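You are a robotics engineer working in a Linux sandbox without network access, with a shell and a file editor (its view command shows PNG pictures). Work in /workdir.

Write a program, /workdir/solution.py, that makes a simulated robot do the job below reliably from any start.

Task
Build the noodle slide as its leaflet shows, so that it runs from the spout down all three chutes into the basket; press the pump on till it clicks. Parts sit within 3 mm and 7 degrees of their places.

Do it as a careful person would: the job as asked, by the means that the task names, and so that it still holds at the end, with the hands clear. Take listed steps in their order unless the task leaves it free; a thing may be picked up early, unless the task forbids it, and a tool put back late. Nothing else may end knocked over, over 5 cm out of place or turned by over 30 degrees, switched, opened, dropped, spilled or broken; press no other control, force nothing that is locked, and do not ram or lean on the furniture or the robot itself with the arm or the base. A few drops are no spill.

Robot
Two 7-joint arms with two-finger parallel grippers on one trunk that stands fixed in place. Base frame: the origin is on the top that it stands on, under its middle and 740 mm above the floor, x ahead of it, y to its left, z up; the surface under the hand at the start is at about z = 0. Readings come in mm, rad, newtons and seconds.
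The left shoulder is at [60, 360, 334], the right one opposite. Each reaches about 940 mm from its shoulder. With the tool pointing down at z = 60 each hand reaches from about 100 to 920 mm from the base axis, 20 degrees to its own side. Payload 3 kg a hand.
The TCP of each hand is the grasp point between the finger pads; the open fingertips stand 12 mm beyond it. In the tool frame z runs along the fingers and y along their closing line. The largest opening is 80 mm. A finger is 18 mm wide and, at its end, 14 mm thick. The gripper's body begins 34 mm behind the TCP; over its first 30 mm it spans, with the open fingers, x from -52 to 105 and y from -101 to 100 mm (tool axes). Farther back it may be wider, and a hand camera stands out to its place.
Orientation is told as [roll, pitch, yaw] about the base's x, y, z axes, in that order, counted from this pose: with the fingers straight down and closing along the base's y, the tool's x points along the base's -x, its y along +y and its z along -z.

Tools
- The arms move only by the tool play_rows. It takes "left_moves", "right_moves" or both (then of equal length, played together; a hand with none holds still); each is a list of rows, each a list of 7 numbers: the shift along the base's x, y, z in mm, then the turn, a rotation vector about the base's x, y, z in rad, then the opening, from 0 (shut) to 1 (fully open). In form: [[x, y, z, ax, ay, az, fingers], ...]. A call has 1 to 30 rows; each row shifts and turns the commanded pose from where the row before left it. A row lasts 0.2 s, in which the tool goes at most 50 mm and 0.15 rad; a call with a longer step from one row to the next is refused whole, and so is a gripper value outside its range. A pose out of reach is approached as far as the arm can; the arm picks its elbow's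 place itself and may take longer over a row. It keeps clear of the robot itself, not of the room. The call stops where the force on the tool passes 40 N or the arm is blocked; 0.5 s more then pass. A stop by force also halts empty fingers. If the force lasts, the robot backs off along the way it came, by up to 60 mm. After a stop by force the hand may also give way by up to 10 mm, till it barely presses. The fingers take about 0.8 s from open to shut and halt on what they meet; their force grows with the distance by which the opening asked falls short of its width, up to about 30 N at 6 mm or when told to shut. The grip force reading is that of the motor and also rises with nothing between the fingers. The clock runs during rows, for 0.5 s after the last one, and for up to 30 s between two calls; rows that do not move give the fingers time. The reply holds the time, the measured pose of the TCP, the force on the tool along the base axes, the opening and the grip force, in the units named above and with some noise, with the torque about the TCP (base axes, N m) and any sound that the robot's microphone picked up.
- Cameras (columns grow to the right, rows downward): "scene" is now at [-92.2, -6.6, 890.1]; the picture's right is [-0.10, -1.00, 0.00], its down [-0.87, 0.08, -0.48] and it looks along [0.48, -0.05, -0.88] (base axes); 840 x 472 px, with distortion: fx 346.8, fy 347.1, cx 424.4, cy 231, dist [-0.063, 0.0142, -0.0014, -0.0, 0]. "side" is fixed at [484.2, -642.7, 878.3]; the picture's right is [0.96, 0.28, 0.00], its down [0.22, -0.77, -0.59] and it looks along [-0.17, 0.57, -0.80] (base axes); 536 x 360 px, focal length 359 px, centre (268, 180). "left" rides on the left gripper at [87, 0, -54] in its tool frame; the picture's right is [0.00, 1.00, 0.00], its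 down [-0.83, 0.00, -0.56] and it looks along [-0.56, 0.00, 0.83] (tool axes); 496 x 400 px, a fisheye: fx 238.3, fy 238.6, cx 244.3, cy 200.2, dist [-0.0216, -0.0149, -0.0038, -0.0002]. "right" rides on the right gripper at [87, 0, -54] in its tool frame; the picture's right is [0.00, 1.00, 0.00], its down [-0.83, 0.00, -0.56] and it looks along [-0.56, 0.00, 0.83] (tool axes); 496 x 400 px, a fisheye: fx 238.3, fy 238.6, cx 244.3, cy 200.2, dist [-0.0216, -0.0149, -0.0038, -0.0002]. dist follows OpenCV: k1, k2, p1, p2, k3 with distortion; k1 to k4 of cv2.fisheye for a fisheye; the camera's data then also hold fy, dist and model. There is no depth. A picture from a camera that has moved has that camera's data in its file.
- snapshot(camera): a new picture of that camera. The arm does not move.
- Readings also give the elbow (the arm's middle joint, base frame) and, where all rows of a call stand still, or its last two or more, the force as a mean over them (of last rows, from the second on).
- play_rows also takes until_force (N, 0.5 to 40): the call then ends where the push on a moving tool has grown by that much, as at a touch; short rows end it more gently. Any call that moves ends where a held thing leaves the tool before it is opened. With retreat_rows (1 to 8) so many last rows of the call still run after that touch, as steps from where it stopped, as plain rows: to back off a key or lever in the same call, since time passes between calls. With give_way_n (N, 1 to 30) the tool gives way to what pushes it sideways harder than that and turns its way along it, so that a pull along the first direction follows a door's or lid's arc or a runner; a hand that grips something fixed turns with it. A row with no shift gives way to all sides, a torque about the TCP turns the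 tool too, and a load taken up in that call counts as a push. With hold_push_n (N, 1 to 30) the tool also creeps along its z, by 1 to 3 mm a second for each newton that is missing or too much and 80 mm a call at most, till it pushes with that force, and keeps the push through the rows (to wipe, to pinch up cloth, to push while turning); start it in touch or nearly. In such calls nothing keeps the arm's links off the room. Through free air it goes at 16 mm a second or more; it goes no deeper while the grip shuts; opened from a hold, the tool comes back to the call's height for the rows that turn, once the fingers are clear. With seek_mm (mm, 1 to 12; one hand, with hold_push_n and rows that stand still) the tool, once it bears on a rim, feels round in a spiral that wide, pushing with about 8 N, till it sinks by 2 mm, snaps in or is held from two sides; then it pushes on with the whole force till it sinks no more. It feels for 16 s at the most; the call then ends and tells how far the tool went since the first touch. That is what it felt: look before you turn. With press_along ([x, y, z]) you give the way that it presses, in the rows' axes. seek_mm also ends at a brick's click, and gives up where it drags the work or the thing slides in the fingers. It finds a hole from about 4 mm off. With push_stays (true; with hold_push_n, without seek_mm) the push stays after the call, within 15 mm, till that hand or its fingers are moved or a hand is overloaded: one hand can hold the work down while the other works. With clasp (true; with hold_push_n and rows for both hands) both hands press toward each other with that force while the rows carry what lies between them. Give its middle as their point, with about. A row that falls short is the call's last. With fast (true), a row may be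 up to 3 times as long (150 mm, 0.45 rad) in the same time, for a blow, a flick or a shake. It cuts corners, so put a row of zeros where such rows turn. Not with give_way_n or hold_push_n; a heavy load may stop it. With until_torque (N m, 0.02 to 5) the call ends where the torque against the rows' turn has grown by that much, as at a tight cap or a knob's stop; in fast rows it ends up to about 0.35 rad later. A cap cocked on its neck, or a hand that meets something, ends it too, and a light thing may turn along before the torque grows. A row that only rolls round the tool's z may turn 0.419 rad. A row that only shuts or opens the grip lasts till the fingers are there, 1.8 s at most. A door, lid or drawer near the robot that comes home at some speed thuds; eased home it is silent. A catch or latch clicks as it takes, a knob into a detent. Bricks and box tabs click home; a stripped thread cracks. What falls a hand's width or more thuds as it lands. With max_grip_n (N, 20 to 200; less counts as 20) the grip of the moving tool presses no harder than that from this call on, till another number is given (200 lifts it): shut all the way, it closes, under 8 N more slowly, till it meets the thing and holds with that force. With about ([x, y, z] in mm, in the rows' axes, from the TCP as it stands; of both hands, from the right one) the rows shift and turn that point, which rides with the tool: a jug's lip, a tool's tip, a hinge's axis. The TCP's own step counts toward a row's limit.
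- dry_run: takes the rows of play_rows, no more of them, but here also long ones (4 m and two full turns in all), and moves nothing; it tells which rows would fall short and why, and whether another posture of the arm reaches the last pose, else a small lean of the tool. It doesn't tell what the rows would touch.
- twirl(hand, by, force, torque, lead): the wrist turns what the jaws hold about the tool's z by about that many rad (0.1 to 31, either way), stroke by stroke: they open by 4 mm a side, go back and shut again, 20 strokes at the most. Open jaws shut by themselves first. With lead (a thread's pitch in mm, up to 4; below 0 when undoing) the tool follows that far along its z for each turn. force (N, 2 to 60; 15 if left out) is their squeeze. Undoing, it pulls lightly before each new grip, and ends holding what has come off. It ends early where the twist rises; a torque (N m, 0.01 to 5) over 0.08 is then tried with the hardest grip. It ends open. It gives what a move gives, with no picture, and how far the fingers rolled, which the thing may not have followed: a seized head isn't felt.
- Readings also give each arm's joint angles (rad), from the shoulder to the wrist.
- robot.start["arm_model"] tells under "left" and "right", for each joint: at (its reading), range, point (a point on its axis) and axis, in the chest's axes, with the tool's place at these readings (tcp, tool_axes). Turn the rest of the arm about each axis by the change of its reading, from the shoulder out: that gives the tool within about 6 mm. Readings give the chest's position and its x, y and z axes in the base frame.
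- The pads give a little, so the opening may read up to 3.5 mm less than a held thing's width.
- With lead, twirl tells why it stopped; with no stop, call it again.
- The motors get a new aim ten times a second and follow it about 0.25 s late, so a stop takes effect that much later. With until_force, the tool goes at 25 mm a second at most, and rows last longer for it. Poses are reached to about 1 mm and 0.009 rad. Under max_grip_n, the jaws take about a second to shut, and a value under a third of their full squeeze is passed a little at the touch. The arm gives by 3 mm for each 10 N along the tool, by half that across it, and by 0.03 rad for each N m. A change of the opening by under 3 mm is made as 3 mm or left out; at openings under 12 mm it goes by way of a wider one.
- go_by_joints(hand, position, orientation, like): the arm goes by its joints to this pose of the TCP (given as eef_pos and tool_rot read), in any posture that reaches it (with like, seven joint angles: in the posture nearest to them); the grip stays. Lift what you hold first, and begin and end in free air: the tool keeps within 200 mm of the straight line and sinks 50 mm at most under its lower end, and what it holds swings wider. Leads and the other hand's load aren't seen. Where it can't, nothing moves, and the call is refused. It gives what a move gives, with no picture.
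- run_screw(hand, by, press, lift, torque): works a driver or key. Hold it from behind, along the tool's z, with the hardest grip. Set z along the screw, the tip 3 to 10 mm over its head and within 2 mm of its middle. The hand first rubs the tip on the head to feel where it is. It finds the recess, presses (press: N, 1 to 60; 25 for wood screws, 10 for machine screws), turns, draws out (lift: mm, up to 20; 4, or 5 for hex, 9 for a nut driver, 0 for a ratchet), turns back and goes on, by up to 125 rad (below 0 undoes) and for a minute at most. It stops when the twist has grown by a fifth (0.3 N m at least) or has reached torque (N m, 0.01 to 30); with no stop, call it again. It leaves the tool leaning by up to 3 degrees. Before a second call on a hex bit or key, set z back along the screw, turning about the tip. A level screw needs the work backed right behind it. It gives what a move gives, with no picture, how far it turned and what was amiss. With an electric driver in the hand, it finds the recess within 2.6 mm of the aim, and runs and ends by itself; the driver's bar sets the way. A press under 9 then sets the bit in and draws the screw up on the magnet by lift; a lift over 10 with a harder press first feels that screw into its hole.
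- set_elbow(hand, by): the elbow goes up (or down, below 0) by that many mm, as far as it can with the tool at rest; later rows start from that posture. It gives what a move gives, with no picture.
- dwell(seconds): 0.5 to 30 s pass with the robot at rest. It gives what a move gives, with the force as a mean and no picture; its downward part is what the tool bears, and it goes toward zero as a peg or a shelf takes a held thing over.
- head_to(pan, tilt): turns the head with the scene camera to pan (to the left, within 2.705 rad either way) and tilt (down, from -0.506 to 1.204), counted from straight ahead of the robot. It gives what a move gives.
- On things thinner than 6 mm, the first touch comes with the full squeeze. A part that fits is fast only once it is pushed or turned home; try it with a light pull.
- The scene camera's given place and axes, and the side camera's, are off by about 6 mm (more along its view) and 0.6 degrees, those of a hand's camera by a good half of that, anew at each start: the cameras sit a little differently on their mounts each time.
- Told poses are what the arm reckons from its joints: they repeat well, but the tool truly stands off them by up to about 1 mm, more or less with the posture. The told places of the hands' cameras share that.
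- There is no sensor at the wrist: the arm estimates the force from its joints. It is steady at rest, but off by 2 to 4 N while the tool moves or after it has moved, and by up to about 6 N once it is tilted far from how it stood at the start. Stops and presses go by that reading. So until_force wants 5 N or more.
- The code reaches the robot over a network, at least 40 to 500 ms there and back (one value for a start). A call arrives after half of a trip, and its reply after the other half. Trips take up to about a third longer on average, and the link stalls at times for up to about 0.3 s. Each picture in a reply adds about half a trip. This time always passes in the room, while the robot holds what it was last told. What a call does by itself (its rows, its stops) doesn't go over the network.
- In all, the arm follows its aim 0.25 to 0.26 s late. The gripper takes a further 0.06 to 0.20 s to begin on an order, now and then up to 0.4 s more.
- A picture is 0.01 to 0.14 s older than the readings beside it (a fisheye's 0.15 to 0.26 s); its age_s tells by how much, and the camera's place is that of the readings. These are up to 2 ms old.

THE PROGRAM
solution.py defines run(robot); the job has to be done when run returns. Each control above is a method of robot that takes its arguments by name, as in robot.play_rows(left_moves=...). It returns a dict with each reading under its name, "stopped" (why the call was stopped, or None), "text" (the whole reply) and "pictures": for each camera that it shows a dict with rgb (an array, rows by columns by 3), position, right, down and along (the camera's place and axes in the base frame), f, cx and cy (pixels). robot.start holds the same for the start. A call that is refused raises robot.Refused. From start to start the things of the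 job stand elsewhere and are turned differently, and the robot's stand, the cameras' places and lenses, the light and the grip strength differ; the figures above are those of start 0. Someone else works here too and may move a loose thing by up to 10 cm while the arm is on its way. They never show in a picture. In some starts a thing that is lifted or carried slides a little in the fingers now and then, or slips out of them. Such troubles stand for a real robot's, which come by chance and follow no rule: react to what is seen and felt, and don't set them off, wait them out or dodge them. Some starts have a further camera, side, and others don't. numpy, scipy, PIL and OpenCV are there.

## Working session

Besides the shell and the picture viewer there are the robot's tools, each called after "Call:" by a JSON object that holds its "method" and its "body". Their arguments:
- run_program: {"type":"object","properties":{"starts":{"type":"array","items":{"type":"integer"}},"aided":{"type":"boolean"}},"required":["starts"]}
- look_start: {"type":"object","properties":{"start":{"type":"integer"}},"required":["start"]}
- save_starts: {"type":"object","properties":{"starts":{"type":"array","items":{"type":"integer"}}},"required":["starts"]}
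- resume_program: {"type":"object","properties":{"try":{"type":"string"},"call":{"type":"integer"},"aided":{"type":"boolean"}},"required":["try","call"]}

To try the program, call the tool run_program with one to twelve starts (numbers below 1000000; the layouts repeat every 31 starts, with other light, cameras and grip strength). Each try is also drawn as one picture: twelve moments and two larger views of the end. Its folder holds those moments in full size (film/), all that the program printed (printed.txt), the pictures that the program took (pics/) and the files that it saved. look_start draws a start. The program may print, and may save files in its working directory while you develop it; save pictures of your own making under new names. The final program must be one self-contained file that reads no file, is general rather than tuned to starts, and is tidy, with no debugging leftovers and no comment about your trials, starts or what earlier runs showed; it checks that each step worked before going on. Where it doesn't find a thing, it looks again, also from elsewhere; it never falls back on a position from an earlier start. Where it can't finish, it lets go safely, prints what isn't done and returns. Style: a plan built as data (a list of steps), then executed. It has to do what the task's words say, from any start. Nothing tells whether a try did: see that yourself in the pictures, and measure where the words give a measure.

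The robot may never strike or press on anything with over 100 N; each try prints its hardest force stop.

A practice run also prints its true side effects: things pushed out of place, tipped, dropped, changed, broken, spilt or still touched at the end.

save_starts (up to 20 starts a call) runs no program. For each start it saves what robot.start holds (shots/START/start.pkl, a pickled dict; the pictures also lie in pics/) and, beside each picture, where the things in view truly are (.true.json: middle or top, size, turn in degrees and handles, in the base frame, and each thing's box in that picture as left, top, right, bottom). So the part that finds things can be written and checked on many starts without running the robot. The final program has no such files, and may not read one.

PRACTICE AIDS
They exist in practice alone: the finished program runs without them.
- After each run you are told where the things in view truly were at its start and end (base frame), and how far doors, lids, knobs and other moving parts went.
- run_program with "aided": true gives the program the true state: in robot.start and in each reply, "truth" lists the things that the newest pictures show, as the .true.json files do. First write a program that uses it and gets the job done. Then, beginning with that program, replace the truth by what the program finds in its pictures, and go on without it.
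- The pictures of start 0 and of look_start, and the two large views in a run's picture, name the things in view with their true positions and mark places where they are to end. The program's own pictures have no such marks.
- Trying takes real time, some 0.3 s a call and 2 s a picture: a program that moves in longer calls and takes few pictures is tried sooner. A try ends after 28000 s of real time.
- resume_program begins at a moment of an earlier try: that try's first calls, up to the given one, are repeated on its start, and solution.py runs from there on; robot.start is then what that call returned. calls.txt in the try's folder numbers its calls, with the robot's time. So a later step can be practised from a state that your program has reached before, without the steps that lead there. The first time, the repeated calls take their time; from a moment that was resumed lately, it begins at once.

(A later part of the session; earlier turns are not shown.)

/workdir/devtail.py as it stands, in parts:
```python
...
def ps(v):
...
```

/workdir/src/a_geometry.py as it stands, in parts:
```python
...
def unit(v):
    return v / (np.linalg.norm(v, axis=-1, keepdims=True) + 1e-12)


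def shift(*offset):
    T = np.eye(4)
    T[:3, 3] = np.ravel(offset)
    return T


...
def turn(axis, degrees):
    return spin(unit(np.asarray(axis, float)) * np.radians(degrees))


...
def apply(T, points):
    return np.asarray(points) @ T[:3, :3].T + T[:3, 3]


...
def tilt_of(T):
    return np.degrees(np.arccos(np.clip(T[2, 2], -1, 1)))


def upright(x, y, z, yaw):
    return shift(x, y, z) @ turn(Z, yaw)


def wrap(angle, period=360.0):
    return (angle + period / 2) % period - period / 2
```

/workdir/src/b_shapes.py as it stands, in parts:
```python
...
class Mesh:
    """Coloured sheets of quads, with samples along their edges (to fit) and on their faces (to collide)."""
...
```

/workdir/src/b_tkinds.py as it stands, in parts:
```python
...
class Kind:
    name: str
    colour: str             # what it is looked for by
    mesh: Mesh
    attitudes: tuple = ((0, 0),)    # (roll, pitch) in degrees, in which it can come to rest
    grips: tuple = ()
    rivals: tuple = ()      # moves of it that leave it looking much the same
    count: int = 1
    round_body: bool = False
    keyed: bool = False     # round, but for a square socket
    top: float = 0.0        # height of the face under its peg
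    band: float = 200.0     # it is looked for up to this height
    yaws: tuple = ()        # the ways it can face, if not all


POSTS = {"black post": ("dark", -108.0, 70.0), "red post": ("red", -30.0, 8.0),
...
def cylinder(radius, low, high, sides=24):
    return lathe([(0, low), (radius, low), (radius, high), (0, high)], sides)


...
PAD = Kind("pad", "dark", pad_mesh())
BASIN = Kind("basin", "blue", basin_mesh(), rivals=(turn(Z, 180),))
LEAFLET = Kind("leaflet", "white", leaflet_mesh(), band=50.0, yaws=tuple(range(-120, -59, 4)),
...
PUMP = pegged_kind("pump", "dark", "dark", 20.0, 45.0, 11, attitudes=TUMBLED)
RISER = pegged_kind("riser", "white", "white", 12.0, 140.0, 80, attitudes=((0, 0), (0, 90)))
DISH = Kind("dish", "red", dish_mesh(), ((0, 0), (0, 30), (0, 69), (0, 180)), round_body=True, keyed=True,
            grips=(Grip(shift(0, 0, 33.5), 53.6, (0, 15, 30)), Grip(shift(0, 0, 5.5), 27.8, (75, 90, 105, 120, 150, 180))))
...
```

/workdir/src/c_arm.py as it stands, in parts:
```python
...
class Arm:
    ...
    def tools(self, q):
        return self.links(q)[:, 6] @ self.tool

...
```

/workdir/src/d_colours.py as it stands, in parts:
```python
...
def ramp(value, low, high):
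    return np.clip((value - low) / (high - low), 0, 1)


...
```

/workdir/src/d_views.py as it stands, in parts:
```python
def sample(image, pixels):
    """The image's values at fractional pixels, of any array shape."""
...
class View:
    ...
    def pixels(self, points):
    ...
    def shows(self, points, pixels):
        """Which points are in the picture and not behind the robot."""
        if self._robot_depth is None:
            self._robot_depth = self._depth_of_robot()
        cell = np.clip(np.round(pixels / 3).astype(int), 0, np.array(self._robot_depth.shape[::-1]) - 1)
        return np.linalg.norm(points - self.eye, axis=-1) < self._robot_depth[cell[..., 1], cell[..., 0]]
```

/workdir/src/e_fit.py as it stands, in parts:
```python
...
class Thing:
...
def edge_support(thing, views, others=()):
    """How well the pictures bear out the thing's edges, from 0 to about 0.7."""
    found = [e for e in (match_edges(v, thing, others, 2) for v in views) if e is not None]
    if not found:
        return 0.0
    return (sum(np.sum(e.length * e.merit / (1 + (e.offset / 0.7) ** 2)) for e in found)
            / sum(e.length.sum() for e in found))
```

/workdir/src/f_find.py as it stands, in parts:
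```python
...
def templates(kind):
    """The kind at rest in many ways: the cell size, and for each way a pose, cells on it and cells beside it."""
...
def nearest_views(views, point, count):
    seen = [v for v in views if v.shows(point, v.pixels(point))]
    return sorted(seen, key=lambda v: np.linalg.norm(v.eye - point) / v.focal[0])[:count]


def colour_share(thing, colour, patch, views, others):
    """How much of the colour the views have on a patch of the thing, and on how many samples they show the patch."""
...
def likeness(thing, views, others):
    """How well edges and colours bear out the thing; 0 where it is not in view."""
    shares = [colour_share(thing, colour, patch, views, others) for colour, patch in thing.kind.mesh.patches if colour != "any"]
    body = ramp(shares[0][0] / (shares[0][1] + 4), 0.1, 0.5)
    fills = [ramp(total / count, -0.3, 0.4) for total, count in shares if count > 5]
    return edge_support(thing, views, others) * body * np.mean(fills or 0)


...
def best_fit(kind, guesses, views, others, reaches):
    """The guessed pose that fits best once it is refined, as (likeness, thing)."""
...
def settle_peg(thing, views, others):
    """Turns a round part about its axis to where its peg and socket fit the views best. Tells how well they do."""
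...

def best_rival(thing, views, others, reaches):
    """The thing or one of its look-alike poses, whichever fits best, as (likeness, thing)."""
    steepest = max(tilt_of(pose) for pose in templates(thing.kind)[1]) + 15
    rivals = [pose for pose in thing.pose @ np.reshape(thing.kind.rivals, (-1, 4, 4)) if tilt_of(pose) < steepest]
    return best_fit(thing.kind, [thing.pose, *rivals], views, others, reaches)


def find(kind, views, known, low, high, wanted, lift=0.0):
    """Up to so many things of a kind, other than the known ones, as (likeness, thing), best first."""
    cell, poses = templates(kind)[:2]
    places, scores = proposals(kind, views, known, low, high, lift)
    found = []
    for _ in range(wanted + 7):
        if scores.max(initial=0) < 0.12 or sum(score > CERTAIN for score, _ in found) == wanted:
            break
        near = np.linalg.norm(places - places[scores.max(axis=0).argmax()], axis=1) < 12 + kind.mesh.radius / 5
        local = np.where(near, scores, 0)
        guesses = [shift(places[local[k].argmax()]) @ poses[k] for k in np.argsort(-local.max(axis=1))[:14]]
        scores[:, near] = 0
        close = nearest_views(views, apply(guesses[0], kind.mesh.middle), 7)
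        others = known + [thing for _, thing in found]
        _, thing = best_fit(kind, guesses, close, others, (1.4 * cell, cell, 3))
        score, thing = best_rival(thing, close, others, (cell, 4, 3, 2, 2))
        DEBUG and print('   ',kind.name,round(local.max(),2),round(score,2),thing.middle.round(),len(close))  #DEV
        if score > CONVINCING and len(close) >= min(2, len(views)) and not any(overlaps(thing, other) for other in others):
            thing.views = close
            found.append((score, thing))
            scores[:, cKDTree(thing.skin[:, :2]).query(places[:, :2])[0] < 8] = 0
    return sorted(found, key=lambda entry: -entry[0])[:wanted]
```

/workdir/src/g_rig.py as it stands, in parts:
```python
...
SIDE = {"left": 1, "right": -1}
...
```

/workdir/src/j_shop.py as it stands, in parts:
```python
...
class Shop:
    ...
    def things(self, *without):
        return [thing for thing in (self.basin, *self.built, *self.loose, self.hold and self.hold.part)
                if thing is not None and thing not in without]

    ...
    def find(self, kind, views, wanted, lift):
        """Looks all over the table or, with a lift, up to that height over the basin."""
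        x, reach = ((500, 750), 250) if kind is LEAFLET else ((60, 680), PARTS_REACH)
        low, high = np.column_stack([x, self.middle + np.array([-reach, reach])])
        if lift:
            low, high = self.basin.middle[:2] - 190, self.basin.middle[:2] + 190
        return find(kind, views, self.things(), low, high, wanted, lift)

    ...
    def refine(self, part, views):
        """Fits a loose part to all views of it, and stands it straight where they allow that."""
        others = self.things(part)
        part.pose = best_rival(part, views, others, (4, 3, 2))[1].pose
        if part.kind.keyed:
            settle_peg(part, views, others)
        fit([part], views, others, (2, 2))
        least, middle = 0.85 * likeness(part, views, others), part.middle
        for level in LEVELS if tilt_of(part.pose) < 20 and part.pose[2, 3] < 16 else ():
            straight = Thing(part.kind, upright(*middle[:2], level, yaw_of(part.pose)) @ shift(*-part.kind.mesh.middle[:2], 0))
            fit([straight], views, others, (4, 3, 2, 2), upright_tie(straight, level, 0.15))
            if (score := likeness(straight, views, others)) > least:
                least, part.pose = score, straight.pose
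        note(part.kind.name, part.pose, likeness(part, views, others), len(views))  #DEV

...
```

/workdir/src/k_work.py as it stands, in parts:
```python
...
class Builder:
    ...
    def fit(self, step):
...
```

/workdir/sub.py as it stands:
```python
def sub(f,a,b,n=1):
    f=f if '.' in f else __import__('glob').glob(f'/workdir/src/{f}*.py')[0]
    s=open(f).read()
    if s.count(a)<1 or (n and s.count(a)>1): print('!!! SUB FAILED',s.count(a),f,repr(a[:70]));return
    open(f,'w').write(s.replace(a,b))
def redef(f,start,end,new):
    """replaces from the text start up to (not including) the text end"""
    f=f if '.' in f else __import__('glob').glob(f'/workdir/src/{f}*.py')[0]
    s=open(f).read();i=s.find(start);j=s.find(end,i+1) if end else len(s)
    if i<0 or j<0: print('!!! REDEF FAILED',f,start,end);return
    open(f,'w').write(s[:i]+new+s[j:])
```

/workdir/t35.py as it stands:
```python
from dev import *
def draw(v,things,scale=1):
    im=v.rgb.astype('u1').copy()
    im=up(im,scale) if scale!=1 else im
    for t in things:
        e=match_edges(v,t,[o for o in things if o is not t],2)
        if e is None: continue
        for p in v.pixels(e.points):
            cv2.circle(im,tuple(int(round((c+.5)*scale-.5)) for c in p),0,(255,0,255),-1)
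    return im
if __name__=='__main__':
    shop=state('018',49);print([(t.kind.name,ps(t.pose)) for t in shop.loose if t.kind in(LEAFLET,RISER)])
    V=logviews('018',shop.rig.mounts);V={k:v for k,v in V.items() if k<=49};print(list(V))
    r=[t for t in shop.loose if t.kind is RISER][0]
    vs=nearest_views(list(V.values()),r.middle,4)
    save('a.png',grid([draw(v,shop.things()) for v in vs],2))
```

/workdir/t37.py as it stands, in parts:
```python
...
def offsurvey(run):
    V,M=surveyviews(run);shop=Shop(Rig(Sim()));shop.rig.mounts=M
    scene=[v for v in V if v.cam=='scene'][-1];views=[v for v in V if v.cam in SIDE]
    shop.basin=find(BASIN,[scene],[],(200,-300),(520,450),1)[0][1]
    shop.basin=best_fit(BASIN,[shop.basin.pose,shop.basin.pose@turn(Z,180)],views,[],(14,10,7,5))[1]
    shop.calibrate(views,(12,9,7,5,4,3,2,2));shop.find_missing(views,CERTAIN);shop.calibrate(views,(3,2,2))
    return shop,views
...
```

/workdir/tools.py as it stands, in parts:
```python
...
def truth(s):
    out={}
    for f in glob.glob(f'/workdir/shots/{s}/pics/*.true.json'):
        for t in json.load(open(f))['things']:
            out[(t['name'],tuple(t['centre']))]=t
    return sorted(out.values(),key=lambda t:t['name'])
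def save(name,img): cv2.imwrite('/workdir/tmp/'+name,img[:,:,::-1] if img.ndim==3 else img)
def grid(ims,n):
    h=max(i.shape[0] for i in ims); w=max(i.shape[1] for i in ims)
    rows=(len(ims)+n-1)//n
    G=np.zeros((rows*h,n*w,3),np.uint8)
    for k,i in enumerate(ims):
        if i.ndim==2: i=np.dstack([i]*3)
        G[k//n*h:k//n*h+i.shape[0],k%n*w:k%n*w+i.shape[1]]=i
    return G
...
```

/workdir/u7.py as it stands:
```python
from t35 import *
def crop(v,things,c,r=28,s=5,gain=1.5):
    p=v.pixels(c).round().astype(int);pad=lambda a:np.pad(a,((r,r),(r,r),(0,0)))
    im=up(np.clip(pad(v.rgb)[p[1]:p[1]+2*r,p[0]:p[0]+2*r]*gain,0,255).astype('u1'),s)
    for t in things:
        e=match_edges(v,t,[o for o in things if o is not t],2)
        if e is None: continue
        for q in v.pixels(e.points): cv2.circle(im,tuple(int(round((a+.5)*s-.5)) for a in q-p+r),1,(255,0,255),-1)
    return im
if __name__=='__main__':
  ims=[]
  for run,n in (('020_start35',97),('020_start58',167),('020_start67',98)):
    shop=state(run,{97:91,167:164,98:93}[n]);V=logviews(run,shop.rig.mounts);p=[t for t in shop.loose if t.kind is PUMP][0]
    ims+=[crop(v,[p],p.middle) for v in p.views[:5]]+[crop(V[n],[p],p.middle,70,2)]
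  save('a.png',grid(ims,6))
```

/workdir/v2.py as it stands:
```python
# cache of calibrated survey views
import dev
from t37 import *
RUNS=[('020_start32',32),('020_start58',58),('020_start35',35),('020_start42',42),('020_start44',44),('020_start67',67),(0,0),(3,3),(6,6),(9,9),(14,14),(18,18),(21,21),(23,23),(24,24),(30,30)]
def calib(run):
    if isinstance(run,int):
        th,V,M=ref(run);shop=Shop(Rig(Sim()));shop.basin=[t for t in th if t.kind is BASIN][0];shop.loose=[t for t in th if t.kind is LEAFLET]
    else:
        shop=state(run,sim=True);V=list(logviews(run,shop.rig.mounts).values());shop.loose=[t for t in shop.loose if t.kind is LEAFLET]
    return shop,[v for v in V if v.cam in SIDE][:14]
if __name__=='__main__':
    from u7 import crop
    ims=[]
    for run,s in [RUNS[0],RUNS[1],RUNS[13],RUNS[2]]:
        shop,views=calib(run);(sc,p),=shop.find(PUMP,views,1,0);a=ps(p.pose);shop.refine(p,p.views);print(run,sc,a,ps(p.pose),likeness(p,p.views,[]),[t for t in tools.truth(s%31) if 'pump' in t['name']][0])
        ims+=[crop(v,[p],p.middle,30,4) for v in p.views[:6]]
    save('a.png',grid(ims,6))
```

View /workdir/tmp/a.png

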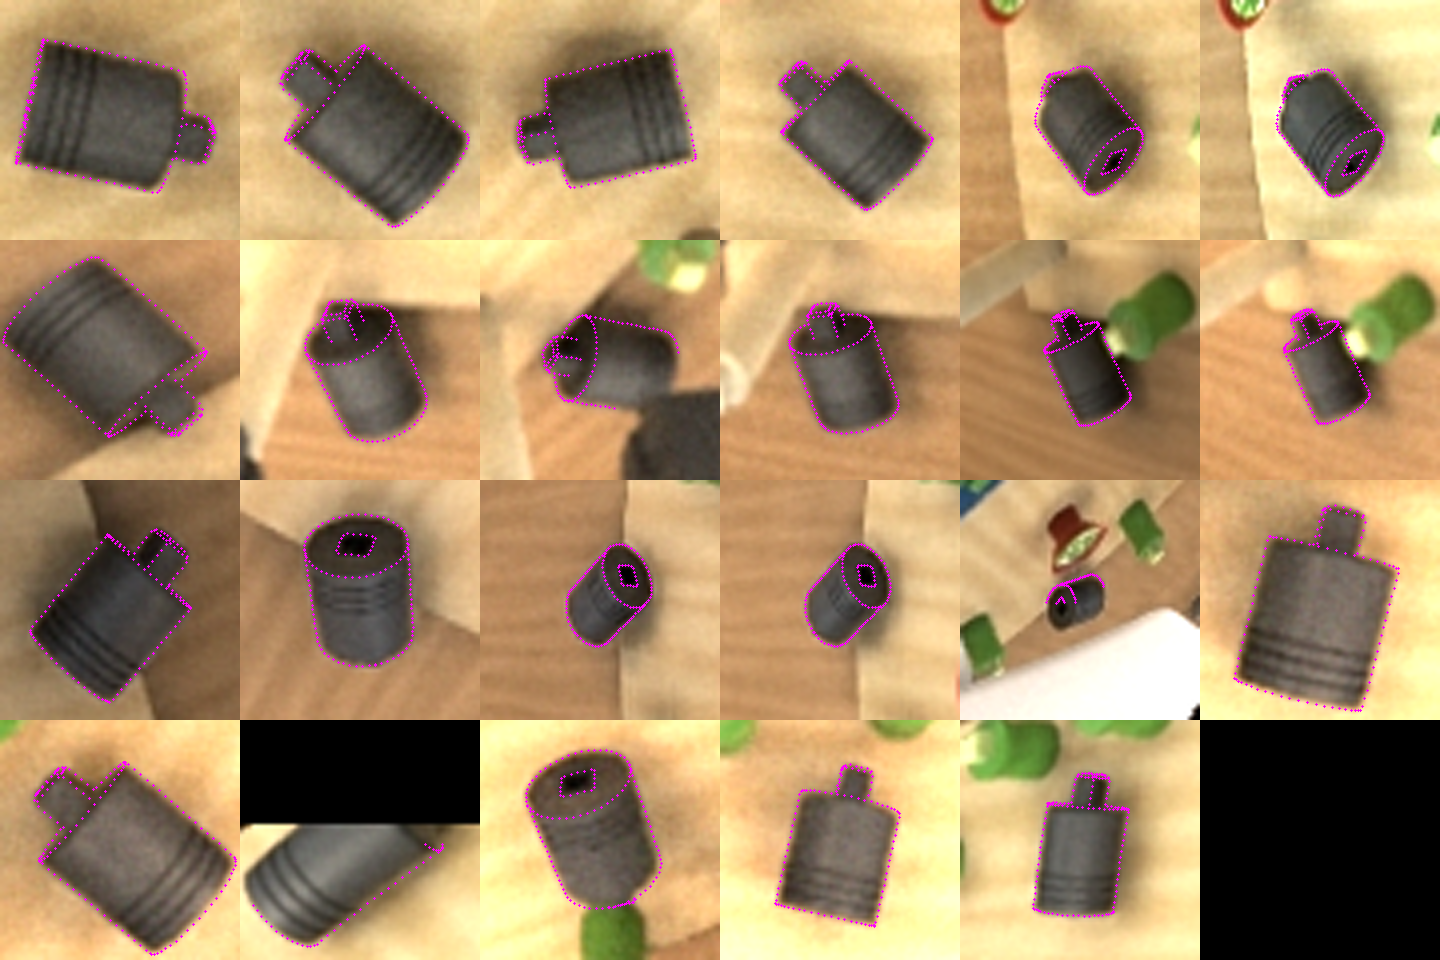

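```bash
cd /workdir && export OMP_NUM_THREADS=1 OPENBLAS_NUM_THREADS=1; cat > v3.py <<'EOF'
from v2 import *
from u7 import crop
ims=[]
for run,s in RUNS:
    shop,views=calib(run);t=[t for t in tools.truth(s%31) if 'riser' in t['name']]
    if not t: continue
    c=np.array(t[0]['centre']);r=Thing(RISER,upright(c[0],c[1],8,t[0]['yaw']));V=nearest_views(views,r.middle,7)
    fit([r],V,[],(5,4,3,2,2));a=ps(r.pose)
    sh=[colour_share(r,c,p,V,[]) for c,p in RISER.mesh.patches[:2]]
    # colour values on and beside
    vals=[]
    for v in V:
        R,G,B=np.moveaxis(np.log(cv2.GaussianBlur(v.rgb,(0,0),0.6)+8),-1,0);cool=(B-R).astype('f4')
        P=apply(r.pose,[[0,0,z] for z in range(10,140,10)]);side=unit(np.cross(Z,r.middle-v.eye))*18
        m=v.shows(P,v.pixels(P))
        if m.sum()>3: vals.append([np.median(sample(cool,v.pixels(P[m]+k*side))) for k in (0,1,-1)]+[np.median(sample(v.colours['white'],v.pixels(P[m])))])
    print(run,a,'edge %.2f'%edge_support(r,V),'share',[round(float(a/max(b,1)),2) for a,b in sh],'like %.2f'%likeness(r,V,[]),np.mean(vals,axis=0))
    if run in('020_start32','020_start58',6,0):
        for v in V[:3]: ims+=[crop(v,[],r.middle,60,2,1.2)];v.rgb=np.dstack([v.colours['white']*200]*3);ims+=[crop(v,[],r.middle,60,2,1.2)]
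save('a.png',grid(ims,6))
EOF
python v3.py
```

```text
020_start32 (464.8 -305.1 8.8 y-91.5 t0.2) edge 0.30 share [0.42, 0.94] like 0.23 [-0.4  -0.57 -0.55  0.56]
020_start58 (465.0 -304.2 8.7 y-92.2 t0.3) edge 0.25 share [0.43, 0.94] like 0.21 [-0.44 -0.61 -0.63  0.59]
020_start35 (464.7 -205.7 8.8 y-88.5 t0.3) edge 0.36 share [0.63, 0.97] like 0.36 [-0.42 -0.67 -0.65  0.85]
020_start42 (456.8 -300.2 8.5 y-89.5 t0.0) edge 0.35 share [0.53, 0.92] like 0.35 [-0.39 -0.58 -0.56  0.65]
020_start44 (465.3 -305.3 9.1 y-86.0 t0.1) edge 0.30 share [0.57, 0.95] like 0.30 [-0.35 -0.51 -0.52  0.71]
020_start67 (464.5 -304.4 8.5 y-89.8 t0.4) edge 0.41 share [0.48, 0.96] like 0.38 [-0.37 -0.55 -0.55  0.68]
0 (464.5 -404.8 8.9 y-89.6 t0.4) edge 0.35 share [0.7, 0.94] like 0.35 [-0.37 -0.59 -0.61  0.89]
3 (465.8 -404.7 8.8 y-90.2 t0.2) edge 0.34 share [0.66, 0.91] like 0.34 [-0.28 -0.55 -0.56  0.9 ]
6 (465.1 -304.9 8.9 y-88.9 t0.1) edge 0.34 share [0.5, 0.9] like 0.33 [-0.36 -0.61 -0.61  0.7 ]
9 (464.9 -254.9 8.3 y-94.9 t0.2) edge 0.39 share [0.65, 0.92] like 0.39 [-0.32 -0.61 -0.6   0.91]
14 (458.3 -318.5 7.6 y-91.5 t0.1) edge 0.35 share [0.65, 0.97] like 0.35 [-0.34 -0.62 -0.62  0.9 ]
18 (463.0 -105.8 8.4 y-88.3 t0.7) edge 0.35 share [0.67, 0.9] like 0.35 [-0.23 -0.45 -0.51  0.94]
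21 (465.6 -404.5 8.7 y-89.5 t0.1) edge 0.43 share [0.7, 0.95] like 0.43 [-0.24 -0.5  -0.53  0.91]
23 (463.4 -224.8 8.6 y-98.7 t0.2) edge 0.40 share [0.66, 0.92] like 0.40 [-0.32 -0.56 -0.58  0.86]
24 (465.3 -205.9 8.2 y-89.2 t0.1) edge 0.37 share [0.66, 0.93] like 0.37 [-0.3  -0.55 -0.55  0.92]
30 (444.7 -427.0 8.3 y-92.9 t0.3) edge 0.27 share [0.64, 0.91] like 0.27 [-0.38 -0.67 -0.68  0.89]
```

View /workdir/tmp/a.png

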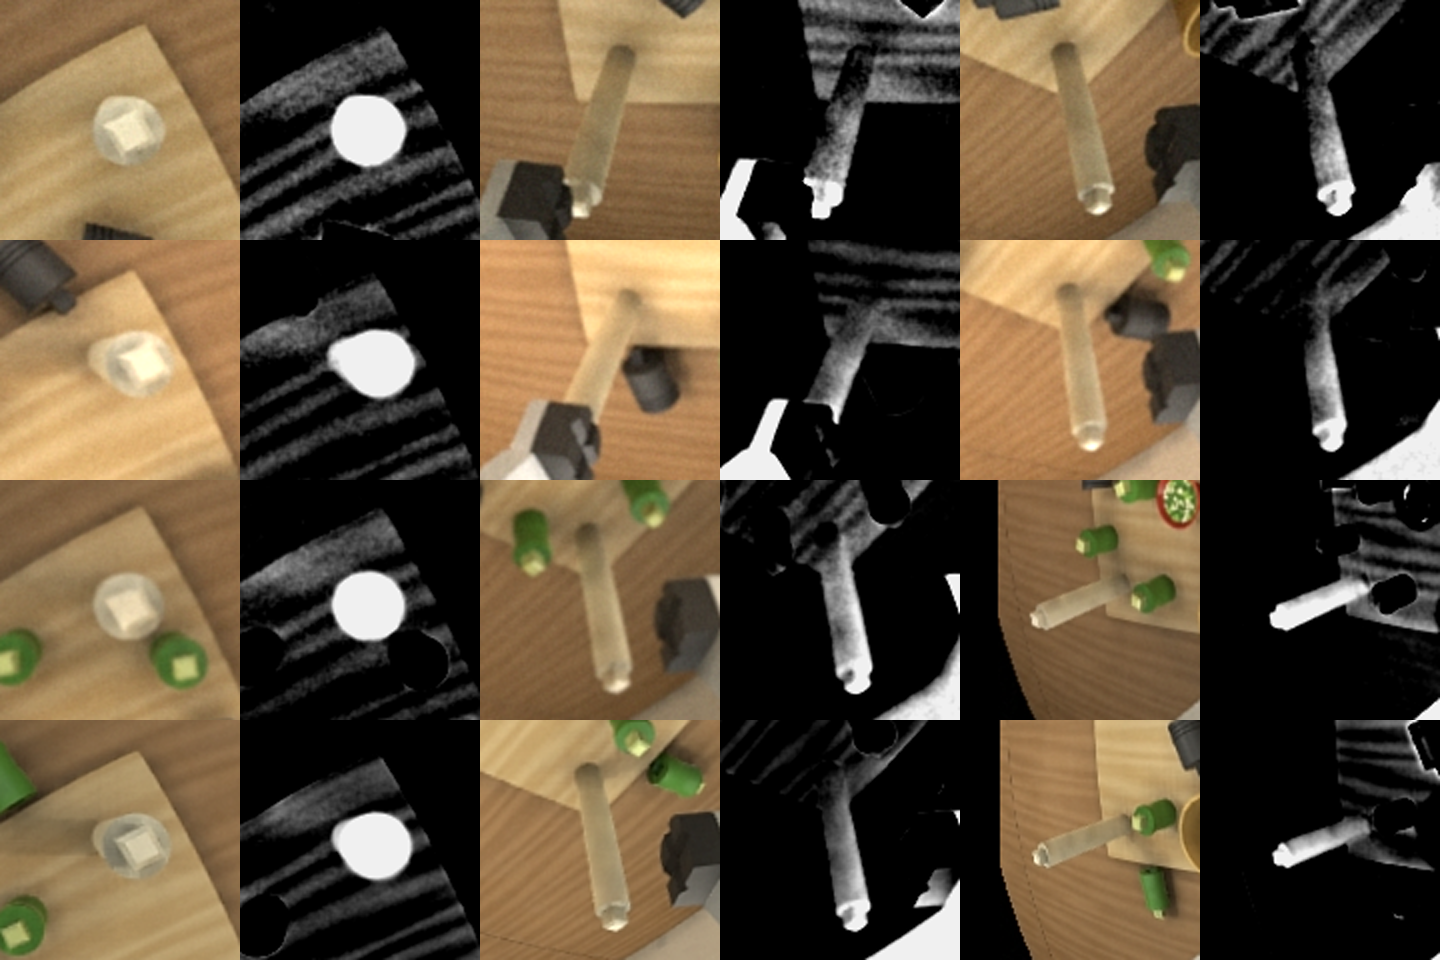

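```bash
cd /workdir && cat > /tmp/ed3.py <<'EOF'
from sub import *
sub('b_tkinds','''    yaws: tuple = ()        # the ways it can face, if not all
''','''    yaws: tuple = ()        # the ways it can face, if not all
    purity: float = 0.5     # the share of it that has its colour, at the least
''')
sub('b_tkinds','attitudes=((0, 0), (0, 90)))','attitudes=((0, 0), (0, 90)), purity=0.3)')
sub('b_tkinds','''BASIN = Kind("basin"''','''FOOT = Kind("foot of an arm", "white", Mesh(("white", cylinder(88, 0, 150)), spacing=4))
BASIN = Kind("basin"''')
sub('f_find','body = ramp(shares[0][0] / (shares[0][1] + 4), 0.1, 0.5)','body = ramp(shares[0][0] / (shares[0][1] + 4) / thing.kind.purity, 0.2, 1.0)')
redef('f_find','def best_rival(','def find(kind','''def levelled(thing):
    """The pose, turned about the thing's middle till its axis is upright or level, whichever is nearer."""
    tilt, axis = tilt_of(thing.pose), np.cross(thing.pose[:3, 2], Z)
    return shift(thing.middle) @ turn(axis, wrap(tilt, 90)) @ shift(-thing.middle) @ thing.pose


def best_rival(thing, views, others, reaches):
    """The thing or one of its look-alike poses, whichever fits best, as (likeness, thing)."""
    kind, tried = thing.kind, []
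    steepest = max(tilt_of(pose) for pose in templates(kind)[1]) + 15
    for pose in [thing.pose] + [levelled(thing)] * kind.round_body:
        for rival in [pose] + [pose @ move for move in kind.rivals if tilt_of(pose @ move) < steepest]:
            _, seen = best_fit(kind, [rival], views, others, reaches)
            if kind.keyed:
                settle_peg(seen, views, others)
            tried.append(best_fit(kind, [seen.pose], views, others, (2, 2)))
    return max(tried, key=lambda entry: entry[0])


''')
sub('f_find','best_rival(thing, close, others, (cell, 4, 3, 2, 2))','best_rival(thing, close, others, (cell, 4, 3))')
sub('j_shop','''        part.pose = best_rival(part, views, others, (4, 3, 2))[1].pose
        if part.kind.keyed:
            settle_peg(part, views, others)
        fit([part], views, others, (2, 2))
''','''        part.pose = best_rival(part, views, others, (3, 2))[1].pose
''')
sub('j_shop','''        return find(kind, views, self.things(), low, high, wanted, lift)''','''        feet = [Thing(FOOT, shift(*arm.shoulder[:2], 0)) for arm in self.rig.arms.values() if kind is RISER]
        return find(kind, views, self.things() + feet, low, high, wanted, lift)''')
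sub('t37.py',"views=[v for v in V if v.cam in SIDE]","views=[v for v in V if v.cam in SIDE][:14]")
EOF
python /tmp/ed3.py; export OMP_NUM_THREADS=1 OPENBLAS_NUM_THREADS=1; (python t37.py "[('020_start32',32),('020_start58',58),('020_start35',35),('020_start42',42),(0,0),(3,3),(6,6),(9,9)]" > tmp/o1.txt &  python t37.py "[('020_start44',44),('020_start67',67),(14,14),(18,18),(21,21),(23,23),(24,24),(30,30)]" > tmp/o2.txt; wait); cat tmp/o1.txt tmp/o2.txt
```

```text
020_start32 le[off 18]0.60 ba[off 7]0.29/t15 di0.50 pu[off 7]0.43/t90 sp0.37 ch0.44 ch0.41 ch0.39 jo0.40 jo0.39/t60 jo0.38 jo0.38 jo0.38/t90 jo0.35 ri0.29 missing [] 35s
020_start58 le[off 20]0.56 ba0.28 di0.27 pu0.31/t90 sp0.39 ch0.47 ch0.42 ch0.39 jo0.38 jo0.37 jo0.38 jo0.37 jo0.37/t59 jo0.37 ri0.25 missing [] 32s
020_start35 le[off 19]0.60 ba0.28 di0.43 pu0.45/t91 sp[off 7]0.40/t21 ch0.40 ch0.38 ch0.38 jo0.41 jo0.41 jo0.40 jo0.39 jo0.38/t24 jo0.33/t90 ri0.36 missing [] 28s
020_start42 le[off 20]0.63 ba0.36 di0.45 pu0.45/t89 sp0.32 ch0.39 ch0.37 ch0.34 jo0.43 jo0.42 jo0.42 jo0.41 jo0.40 jo0.40 ri0.34 missing [] 29s
0 le0.58 ba0.30 di0.43 pu0.31/t90 sp0.34 ch[off 7]0.42/t82 ch0.41 ch0.39 jo0.39 jo0.40 jo0.38 jo0.35 jo0.33 jo0.25/t90 ri0.34 missing [] 29s
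3 le[off 20]0.62 ba0.29 di0.44 pu[off 6]0.36/t91 sp[off 7]0.41/t91 ch0.44 ch0.41 ch0.41 jo0.43 jo0.43 jo0.40 jo0.38 jo0.36/t90 jo0.33/t90 ri0.34 missing [] 32s
6 le0.73 ba0.36 di[off 10]0.46/t69 pu0.39/t90 sp[off 8]0.44/t25 ch0.46 ch0.45 ch0.44 jo0.49 jo0.45 jo0.43/t68 jo0.37/t91 jo0.37/t90 jo0.35/t90 ri0.34 missing [] 32s
9 le[off 19]0.59 ba0.31/t13 di0.51 pu0.41/t90 sp0.41 ch0.50 ch0.42 ch0.42 jo0.47 jo0.48 jo0.44 jo0.44/t57 jo0.36/t89 jo0.35/t91 ri0.39 missing [] 34s
020_start44 le[off 19]0.58 ba0.28 di0.41 pu0.42/t90 sp0.39 ch0.46 ch0.41 ch0.40 jo0.36 jo0.37 jo0.35 jo0.35/t91 jo0.31/t90 jo0.28/t90 ri0.29 missing [] 32s
020_start67 le[off 19]0.60 ba0.35 di0.44 pu0.46/t90 sp0.41 ch0.46 ch0.44 ch0.42 jo0.46 jo0.44 jo0.43 jo0.43 jo0.41 jo0.41 ri0.40 missing [] 29s
14 le[off 17]0.58 ba0.27 di0.28 pu0.49/t91 sp0.29 ch0.42 ch[off 9]0.33/t23 ch0.31 jo0.38 jo0.38 jo0.40 jo0.38 jo0.38 jo0.29/t56 ri0.36 missing [] 27s
18 le[off 20]0.66 ba0.31 di0.48 pu[off 7]0.40/t90 sp0.40 ch0.45 ch0.45 ch0.42 jo0.43 jo0.38 jo0.37 jo0.36 jo0.30/t90 jo0.33/t90 ri0.34 missing [] 29s
21 le[off 18]0.73 ba0.32 di[off 7]0.52/t72 pu[off 7]0.47/t91 sp0.38 ch[off 8]0.48/t82 ch0.46 ch0.43 jo0.48 jo0.47 jo0.46 jo0.43 jo0.40/t90 jo0.36/t90 ri0.42 missing [] 31s
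23 le[off 19]0.67 ba0.32 di0.50 pu0.42/t91 sp0.43 ch0.46 ch0.43 ch[off 11]0.39/t73 jo0.46 jo0.45 jo0.43 jo0.40/t90 jo0.36/t90 jo0.34/t89 ri0.39 missing [] 29s
24 le[off 20]0.67 ba0.32 di0.51 pu0.46/t91 sp0.35 ch0.45 ch0.43 ch0.42 jo0.45 jo0.37/t90 jo0.37/t56 jo0.32/t90 jo0.30/t90 jo0.28/t90 ri0.37 missing [] 28s
30 le[off 20]0.61 ba0.26 sp0.32 ch0.35 ch0.33 ch0.29 jo0.37 jo0.35 jo0.35 jo0.33 jo0.33 jo0.29/t91 ri0.26 missing ['dish', 'pump'] 36s
```

```bash
cd /workdir && export OMP_NUM_THREADS=1 OPENBLAS_NUM_THREADS=1; cat > v4.py <<'EOF'
from v2 import *
from u7 import crop
ims=[]
for run,s,K in [(30,30,DISH),(14,14,DISH),('020_start58',58,DISH),(30,30,PUMP),(0,0,PUMP)]:
    shop,views=calib(run);(sc,p),=shop.find(K,views,1,0);a=ps(p.pose);shop.refine(p,p.views);t=[t for t in tools.truth(s%31) if K.name in t['name']][0]
    print(run,'%.2f'%sc,a,ps(p.pose),'%.2f %.2f'%(likeness(p,p.views,[]),edge_support(p,p.views)),t['centre'],t['yaw'],[round(float(a/max(b,1)),2) for a,b in [colour_share(p,c,q,p.views,[]) for c,q in K.mesh.patches]])
    ims+=[crop(v,[p],p.middle,30,4) for v in (p.views*2)[:6]]
save('a.png',grid(ims,6))
EOF
python v4.py
```

```text
30 0.17 (521.4 -378.7 0.1 y-0.3 t1.9) (521.7 -379.6 0.0 y2.8 t0.0) 0.16 0.27 [522.0, -380.0, 17.0] 3.0 [0.36, 0.0, 0.0]
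14 0.33 (273.0 -130.8 8.0 y90.1 t1.3) (272.4 -130.7 8.0 y92.1 t0.0) 0.33 0.39 [272.0, -132.0, 25.0] 39.0 [0.44, 0.0, 0.0]
020_start58 0.28 (493.9 -131.1 7.8 y5.6 t3.2) (495.0 -130.7 7.9 y7.9 t0.0) 0.28 0.34 [495.0, -132.0, 25.0] -98.0 [0.44, 0.0, 0.0]
30 0.19 (399.4 -383.8 28.6 y-137.6 t89.8) (399.4 -383.8 28.6 y-137.7 t89.8) 0.19 0.30 [376.0, -402.0, 28.0] 154.0 [0.38, 0.24, 0.0]
0 0.27 (357.8 -415.7 29.1 y179.6 t90.2) (357.8 -415.7 29.2 y179.6 t90.3) 0.27 0.38 [328.0, -416.0, 28.0] 172.0 [0.43, 0.23, 0.0]
```

View /workdir/tmp/a.png

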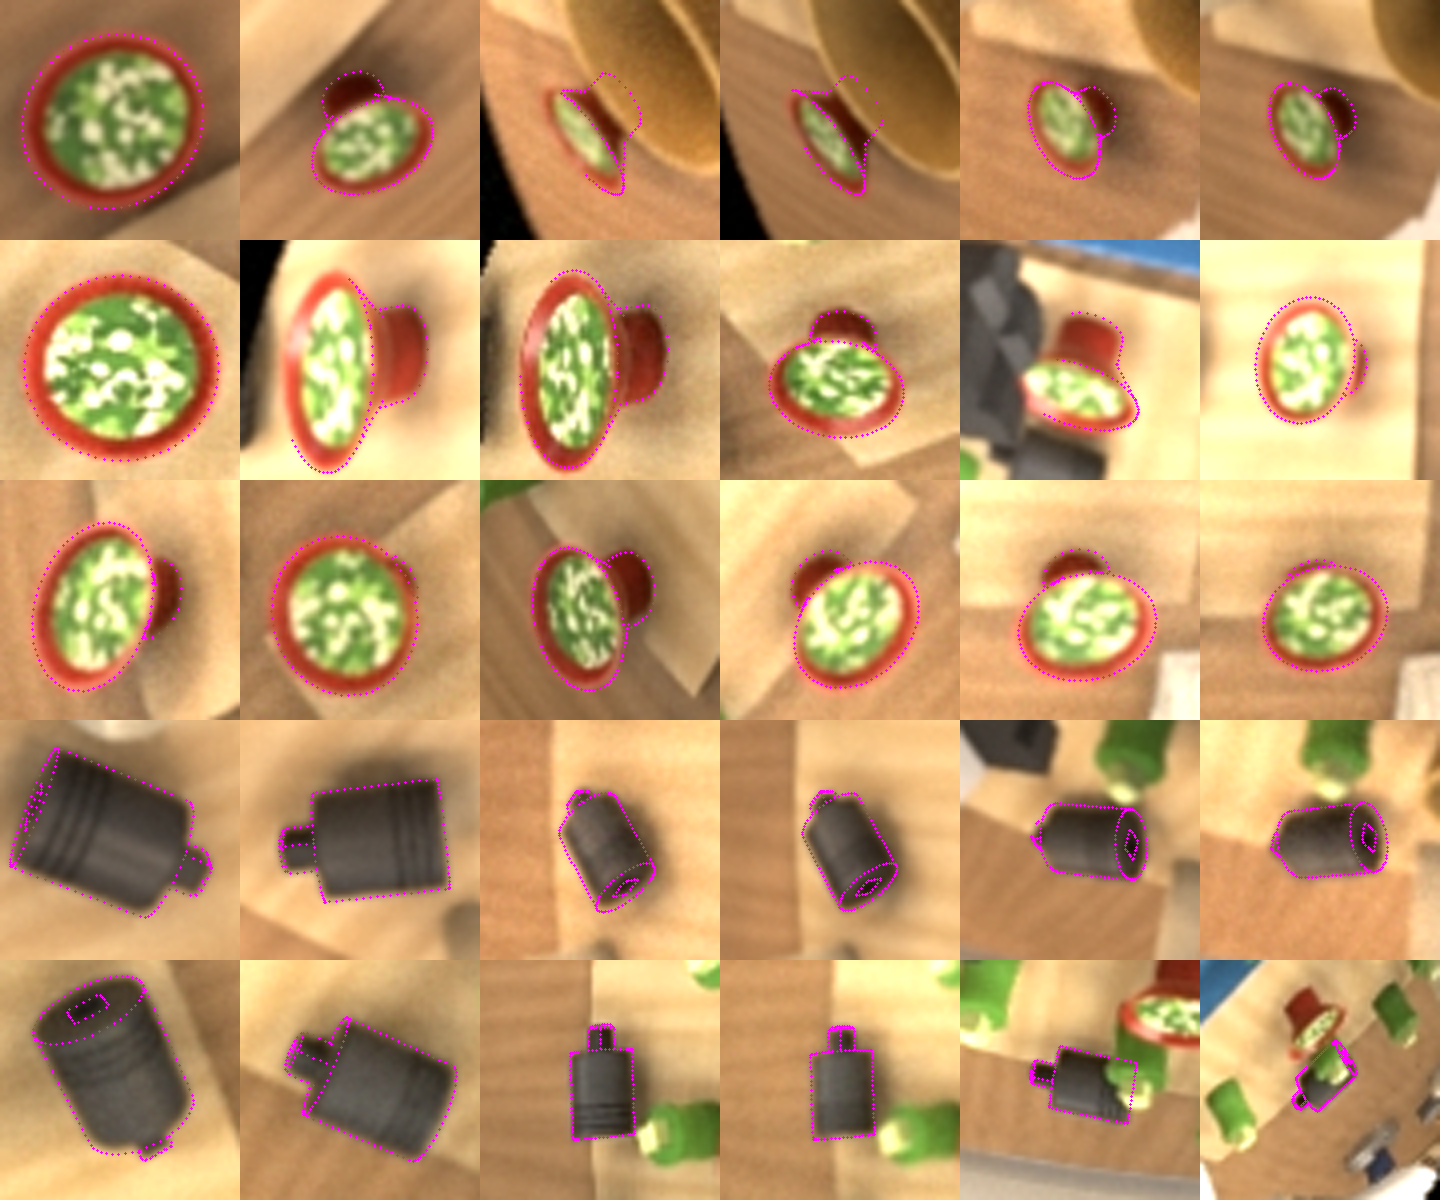

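```bash
cd /workdir && export OMP_NUM_THREADS=1 OPENBLAS_NUM_THREADS=1; cat > v5.py <<'EOF'
from v2 import *
from u7 import crop
ims=[]
for run,s,K in [(30,30,DISH),(14,14,DISH),(30,30,PUMP),(0,0,PUMP)]:
    shop,views=calib(run);(sc,p),=shop.find(K,views,1,0)
    for v in (p.views*2)[:6]:
        R,G,B=np.moveaxis(np.log(cv2.GaussianBlur(v.rgb,(0,0),0.6)+8),-1,0);red,blue=R-G,B-G
        wood=(red > 0.08) & (red < 0.5) & (blue < -0.22) & (blue > -0.55)
        px=v.pixels(apply(p.pose,K.mesh.patches[0][1]))
        print(run,v.cam,'wood %.2f %.2f %.2f'%(np.median(red[wood]),np.median(blue[wood]),np.median(G[wood])),'red',np.percentile(sample(red,px),[25,50,75]),'blue',np.percentile(sample(blue,px),[25,50,75]),'g %.2f'%np.median(sample(G,px)))
        v.rgb=np.dstack([v.colours[K.colour]*200]*3);ims+=[crop(v,[p],p.middle,30,3,1.2)]
save('a.png',grid(ims,6))
EOF
python v5.py
```

```text
30 right wood 0.29 -0.37 4.52 red [-0.1   0.02  0.62] blue [-0.58 -0.45 -0.32] g 4.51
30 right wood 0.28 -0.36 4.67 red [0.17 0.4  0.62] blue [-0.49 -0.41 -0.34] g 4.30
30 left wood 0.29 -0.37 4.60 red [0.33 0.38 0.51] blue [-0.59 -0.5  -0.43] g 4.49
30 right wood 0.27 -0.36 4.48 red [0.3  0.38 0.51] blue [-0.6  -0.5  -0.42] g 4.25
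30 left wood 0.32 -0.39 4.59 red [0.17 0.33 0.52] blue [-0.53 -0.45 -0.39] g 4.40
30 right wood 0.30 -0.38 4.53 red [0.19 0.36 0.53] blue [-0.53 -0.45 -0.39] g 4.23
14 right wood 0.26 -0.36 4.70 red [-0.18 -0.03  0.59] blue [-0.64 -0.51 -0.35] g 4.76
14 left wood 0.24 -0.32 4.72 red [0.29 0.46 0.69] blue [-0.44 -0.37 -0.34] g 4.61
14 right wood 0.24 -0.35 4.53 red [0.24 0.47 0.72] blue [-0.49 -0.41 -0.35] g 4.36
14 right wood 0.26 -0.36 4.60 red [0.02 0.31 0.55] blue [-0.56 -0.48 -0.38] g 4.55
14 left wood 0.26 -0.33 4.75 red [0.25 0.42 0.66] blue [-0.41 -0.36 -0.33] g 4.44
14 left wood 0.26 -0.34 4.81 red [-0.03  0.25  0.37] blue [-0.47 -0.36 -0.3 ] g 4.90
30 right wood 0.29 -0.37 4.52 red [0.1  0.14 0.2 ] blue [-0.28 -0.17 -0.1 ] g 4.01
30 right wood 0.28 -0.36 4.67 red [0.11 0.17 0.19] blue [-0.27 -0.2  -0.12] g 4.09
30 left wood 0.32 -0.39 4.59 red [0.15 0.21 0.23] blue [-0.32 -0.26 -0.16] g 4.15
30 right wood 0.30 -0.38 4.53 red [0.12 0.18 0.21] blue [-0.3  -0.24 -0.14] g 4.06
30 right wood 0.29 -0.36 4.50 red [0.14 0.19 0.22] blue [-0.32 -0.23 -0.16] g 3.99
30 left wood 0.31 -0.37 4.61 red [0.17 0.22 0.25] blue [-0.35 -0.26 -0.18] g 4.14
0 right wood 0.25 -0.38 4.62 red [0.07 0.12 0.16] blue [-0.28 -0.19 -0.12] g 4.10
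0 right wood 0.24 -0.39 4.72 red [0.07 0.11 0.18] blue [-0.28 -0.18 -0.11] g 4.11
0 left wood 0.26 -0.38 4.58 red [0.07 0.14 0.17] blue [-0.27 -0.21 -0.1 ] g 4.10
0 right wood 0.26 -0.40 4.71 red [0.08 0.16 0.19] blue [-0.3  -0.25 -0.14] g 4.21
0 left wood 0.25 -0.37 4.60 red [0.04 0.11 0.17] blue [-0.43 -0.28 -0.16] g 4.26
0 left wood 0.23 -0.35 4.24 red [-0.06  0.07  0.16] blue [-0.64 -0.39 -0.26] g 4.38
```

View /workdir/tmp/a.png

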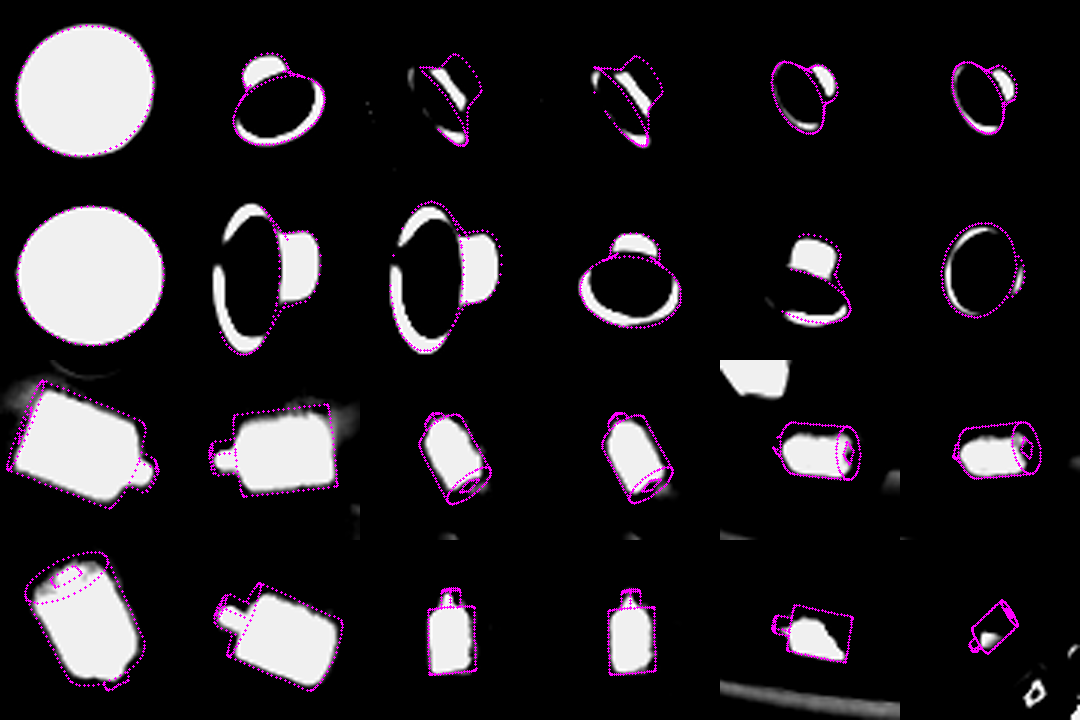

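```bash
cd /workdir && cat > /tmp/ed4.py <<'EOF'
from sub import *
sub('b_tkinds','''    purity: float = 0.5     # the share of it that has its colour, at the least
''','')
sub('b_tkinds',', purity=0.3)',')')
sub('f_find','body = ramp(shares[0][0] / (shares[0][1] + 4) / thing.kind.purity, 0.2, 1.0)','body = ramp(shares[0][0] / (shares[0][1] + 4), 0.08, 0.35)')
sub('f_find','ramp(total / count, -0.3, 0.4)','ramp(total / count, -0.25, 0.3)')
EOF
python /tmp/ed4.py; export OMP_NUM_THREADS=1 OPENBLAS_NUM_THREADS=1; (python t37.py "[('020_start32',32),('020_start58',58),('020_start35',35),('020_start42',42),(0,0),(3,3),(6,6),(9,9)]" > tmp/o1.txt &  python t37.py "[('020_start44',44),('020_start67',67),(14,14),(18,18),(21,21),(23,23),(24,24),(30,30)]" > tmp/o2.txt; wait); cat tmp/o1.txt tmp/o2.txt; grep -h "held seen" runs/020*/notes.txt | awk '{print $NF}' | sort -n | uniq -c; grep -B3 "basin is not" runs/020_start67/notes.txt | head -20
```

```text
020_start32 le[off 18]0.60 ba[off 7]0.29/t15 di0.50 pu[off 7]0.43/t90 sp0.37 ch0.44 ch0.41 ch0.39 jo0.40 jo0.39/t60 jo0.38 jo0.38 jo0.38/t90 jo0.35 ri0.29 missing [] 34s
020_start58 le[off 20]0.56 ba0.28 di0.33 pu0.32/t90 sp0.39 ch0.47 ch0.42 ch0.39 jo0.38 jo0.37 jo0.38 jo0.37 jo0.37/t59 jo0.37 ri0.25 missing [] 33s
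020_start35 le[off 19]0.60 ba0.28 di0.43 pu0.45/t91 sp[off 7]0.40/t21 ch0.40 ch0.38 ch0.38 jo0.41 jo0.41 jo0.40 jo0.39 jo0.38/t24 jo0.33/t90 ri0.36 missing [] 29s
020_start42 le[off 20]0.63 ba0.36 di0.45 pu0.45/t89 sp0.32 ch0.39 ch0.37 ch0.34 jo0.43 jo0.42 jo0.42 jo0.41 jo0.40 jo0.40 ri0.34 missing [] 31s
0 le0.58 ba0.30 di0.43 pu0.36/t90 sp0.34 ch[off 7]0.42/t82 ch0.41 ch0.39 jo0.39 jo0.40 jo0.38 jo0.35 jo0.33 jo0.25/t90 ri0.34 missing [] 30s
3 le[off 20]0.62 ba0.29 di0.47 pu[off 6]0.37/t91 sp[off 7]0.41/t91 ch0.44 ch0.41 ch0.41 jo0.43 jo0.43 jo0.40 jo0.38 jo0.36/t90 jo0.33/t90 ri0.34 missing [] 31s
6 le0.73 ba0.36 di[off 10]0.46/t69 pu0.39/t90 sp[off 8]0.44/t25 ch0.46 ch0.45 ch0.44 jo0.49 jo0.45 jo0.43/t68 jo0.37/t91 jo0.37/t90 jo0.35/t90 ri0.34 missing [] 37s
9 le[off 19]0.59 ba0.31/t13 di0.51 pu0.43/t90 sp0.41 ch0.50 ch0.42 ch0.42 jo0.47 jo0.48 jo0.44 jo0.44/t57 jo0.36/t89 jo0.35/t91 ri0.39 missing [] 35s
020_start44 le[off 19]0.58 ba0.28 di0.41 pu0.42/t90 sp0.39 ch0.46 ch0.41 ch0.40 jo0.36 jo0.37 jo0.35 jo0.35/t91 jo0.31/t90 jo0.28/t90 ri0.29 missing [] 31s
020_start67 le[off 19]0.60 ba0.35 di0.44 pu0.46/t90 sp0.41 ch0.46 ch0.44 ch0.42 jo0.46 jo0.44 jo0.43 jo0.43 jo0.41 jo0.41 ri0.40 missing [] 31s
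14 le[off 17]0.58 ba0.27 di0.38 pu0.49/t91 sp0.29 ch0.42 ch[off 9]0.33/t23 ch0.31 jo0.38 jo0.38 jo0.40 jo0.38 jo0.38 jo0.29/t56 ri0.36 missing [] 29s
18 le[off 20]0.66 ba0.31 di0.48 pu[off 7]0.40/t90 sp0.40 ch0.45 ch0.45 ch0.42 jo0.43 jo0.38 jo0.37 jo0.36 jo0.30/t90 jo0.33/t90 ri0.34 missing [] 33s
21 le[off 18]0.73 ba0.32 di[off 7]0.52/t72 pu[off 7]0.47/t91 sp0.38 ch[off 8]0.48/t82 ch0.46 ch0.43 jo0.48 jo0.47 jo0.46 jo0.43 jo0.40/t90 jo0.36/t90 ri0.42 missing [] 32s
23 le[off 19]0.67 ba0.32 di0.50 pu0.42/t91 sp0.43 ch0.46 ch0.43 ch[off 11]0.39/t73 jo0.46 jo0.45 jo0.43 jo0.40/t90 jo0.36/t90 jo0.34/t89 ri0.39 missing [] 28s
24 le[off 20]0.67 ba0.32 di0.51 pu0.46/t91 sp0.35 ch0.45 ch0.43 ch0.42 jo0.45 jo0.37/t90 jo0.37/t56 jo0.32/t90 jo0.30/t90 jo0.28/t90 ri0.37 missing [] 32s
30 le[off 20]0.61 ba0.26 di0.29 pu[off 7]0.29/t90 sp0.32 ch0.35 ch0.33 ch0.29 jo0.37 jo0.35 jo0.35 jo0.33 jo0.33 jo0.29/t91 ri0.26 missing [] 32s
    129 1
     56 19
376 deliver left (390.7 117.4 205.6 y94.9 t25.1)
378    held seen <-0.0 -0.0 0.2|0.2 0.0 0.1> 0.44 1
378    basin seen <0.2 1.7 0.0|0.1 -0.0 0.8> 0.02
378 TROUBLE the basin is not where it was
--
392 deliver left (390.8 116.8 204.7 y95.2 t25.0)
394    held seen <1.1 -0.0 -2.6|0.7 5.0 0.3> 0.44 19
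394    basin seen <-1.1 2.1 1.0|0.1 -0.1 0.3> 0.01
394 TROUBLE the basin is not where it was
--
408 deliver left (390.6 116.7 202.1 y95.3 t20.0)
410    held seen <0.3 -0.0 -0.2|0.3 2.5 0.2> 0.45 1
410    basin seen <-0.7 1.5 0.9|0.1 -0.0 0.2> 0.05
410 TROUBLE the basin is not where it was
```

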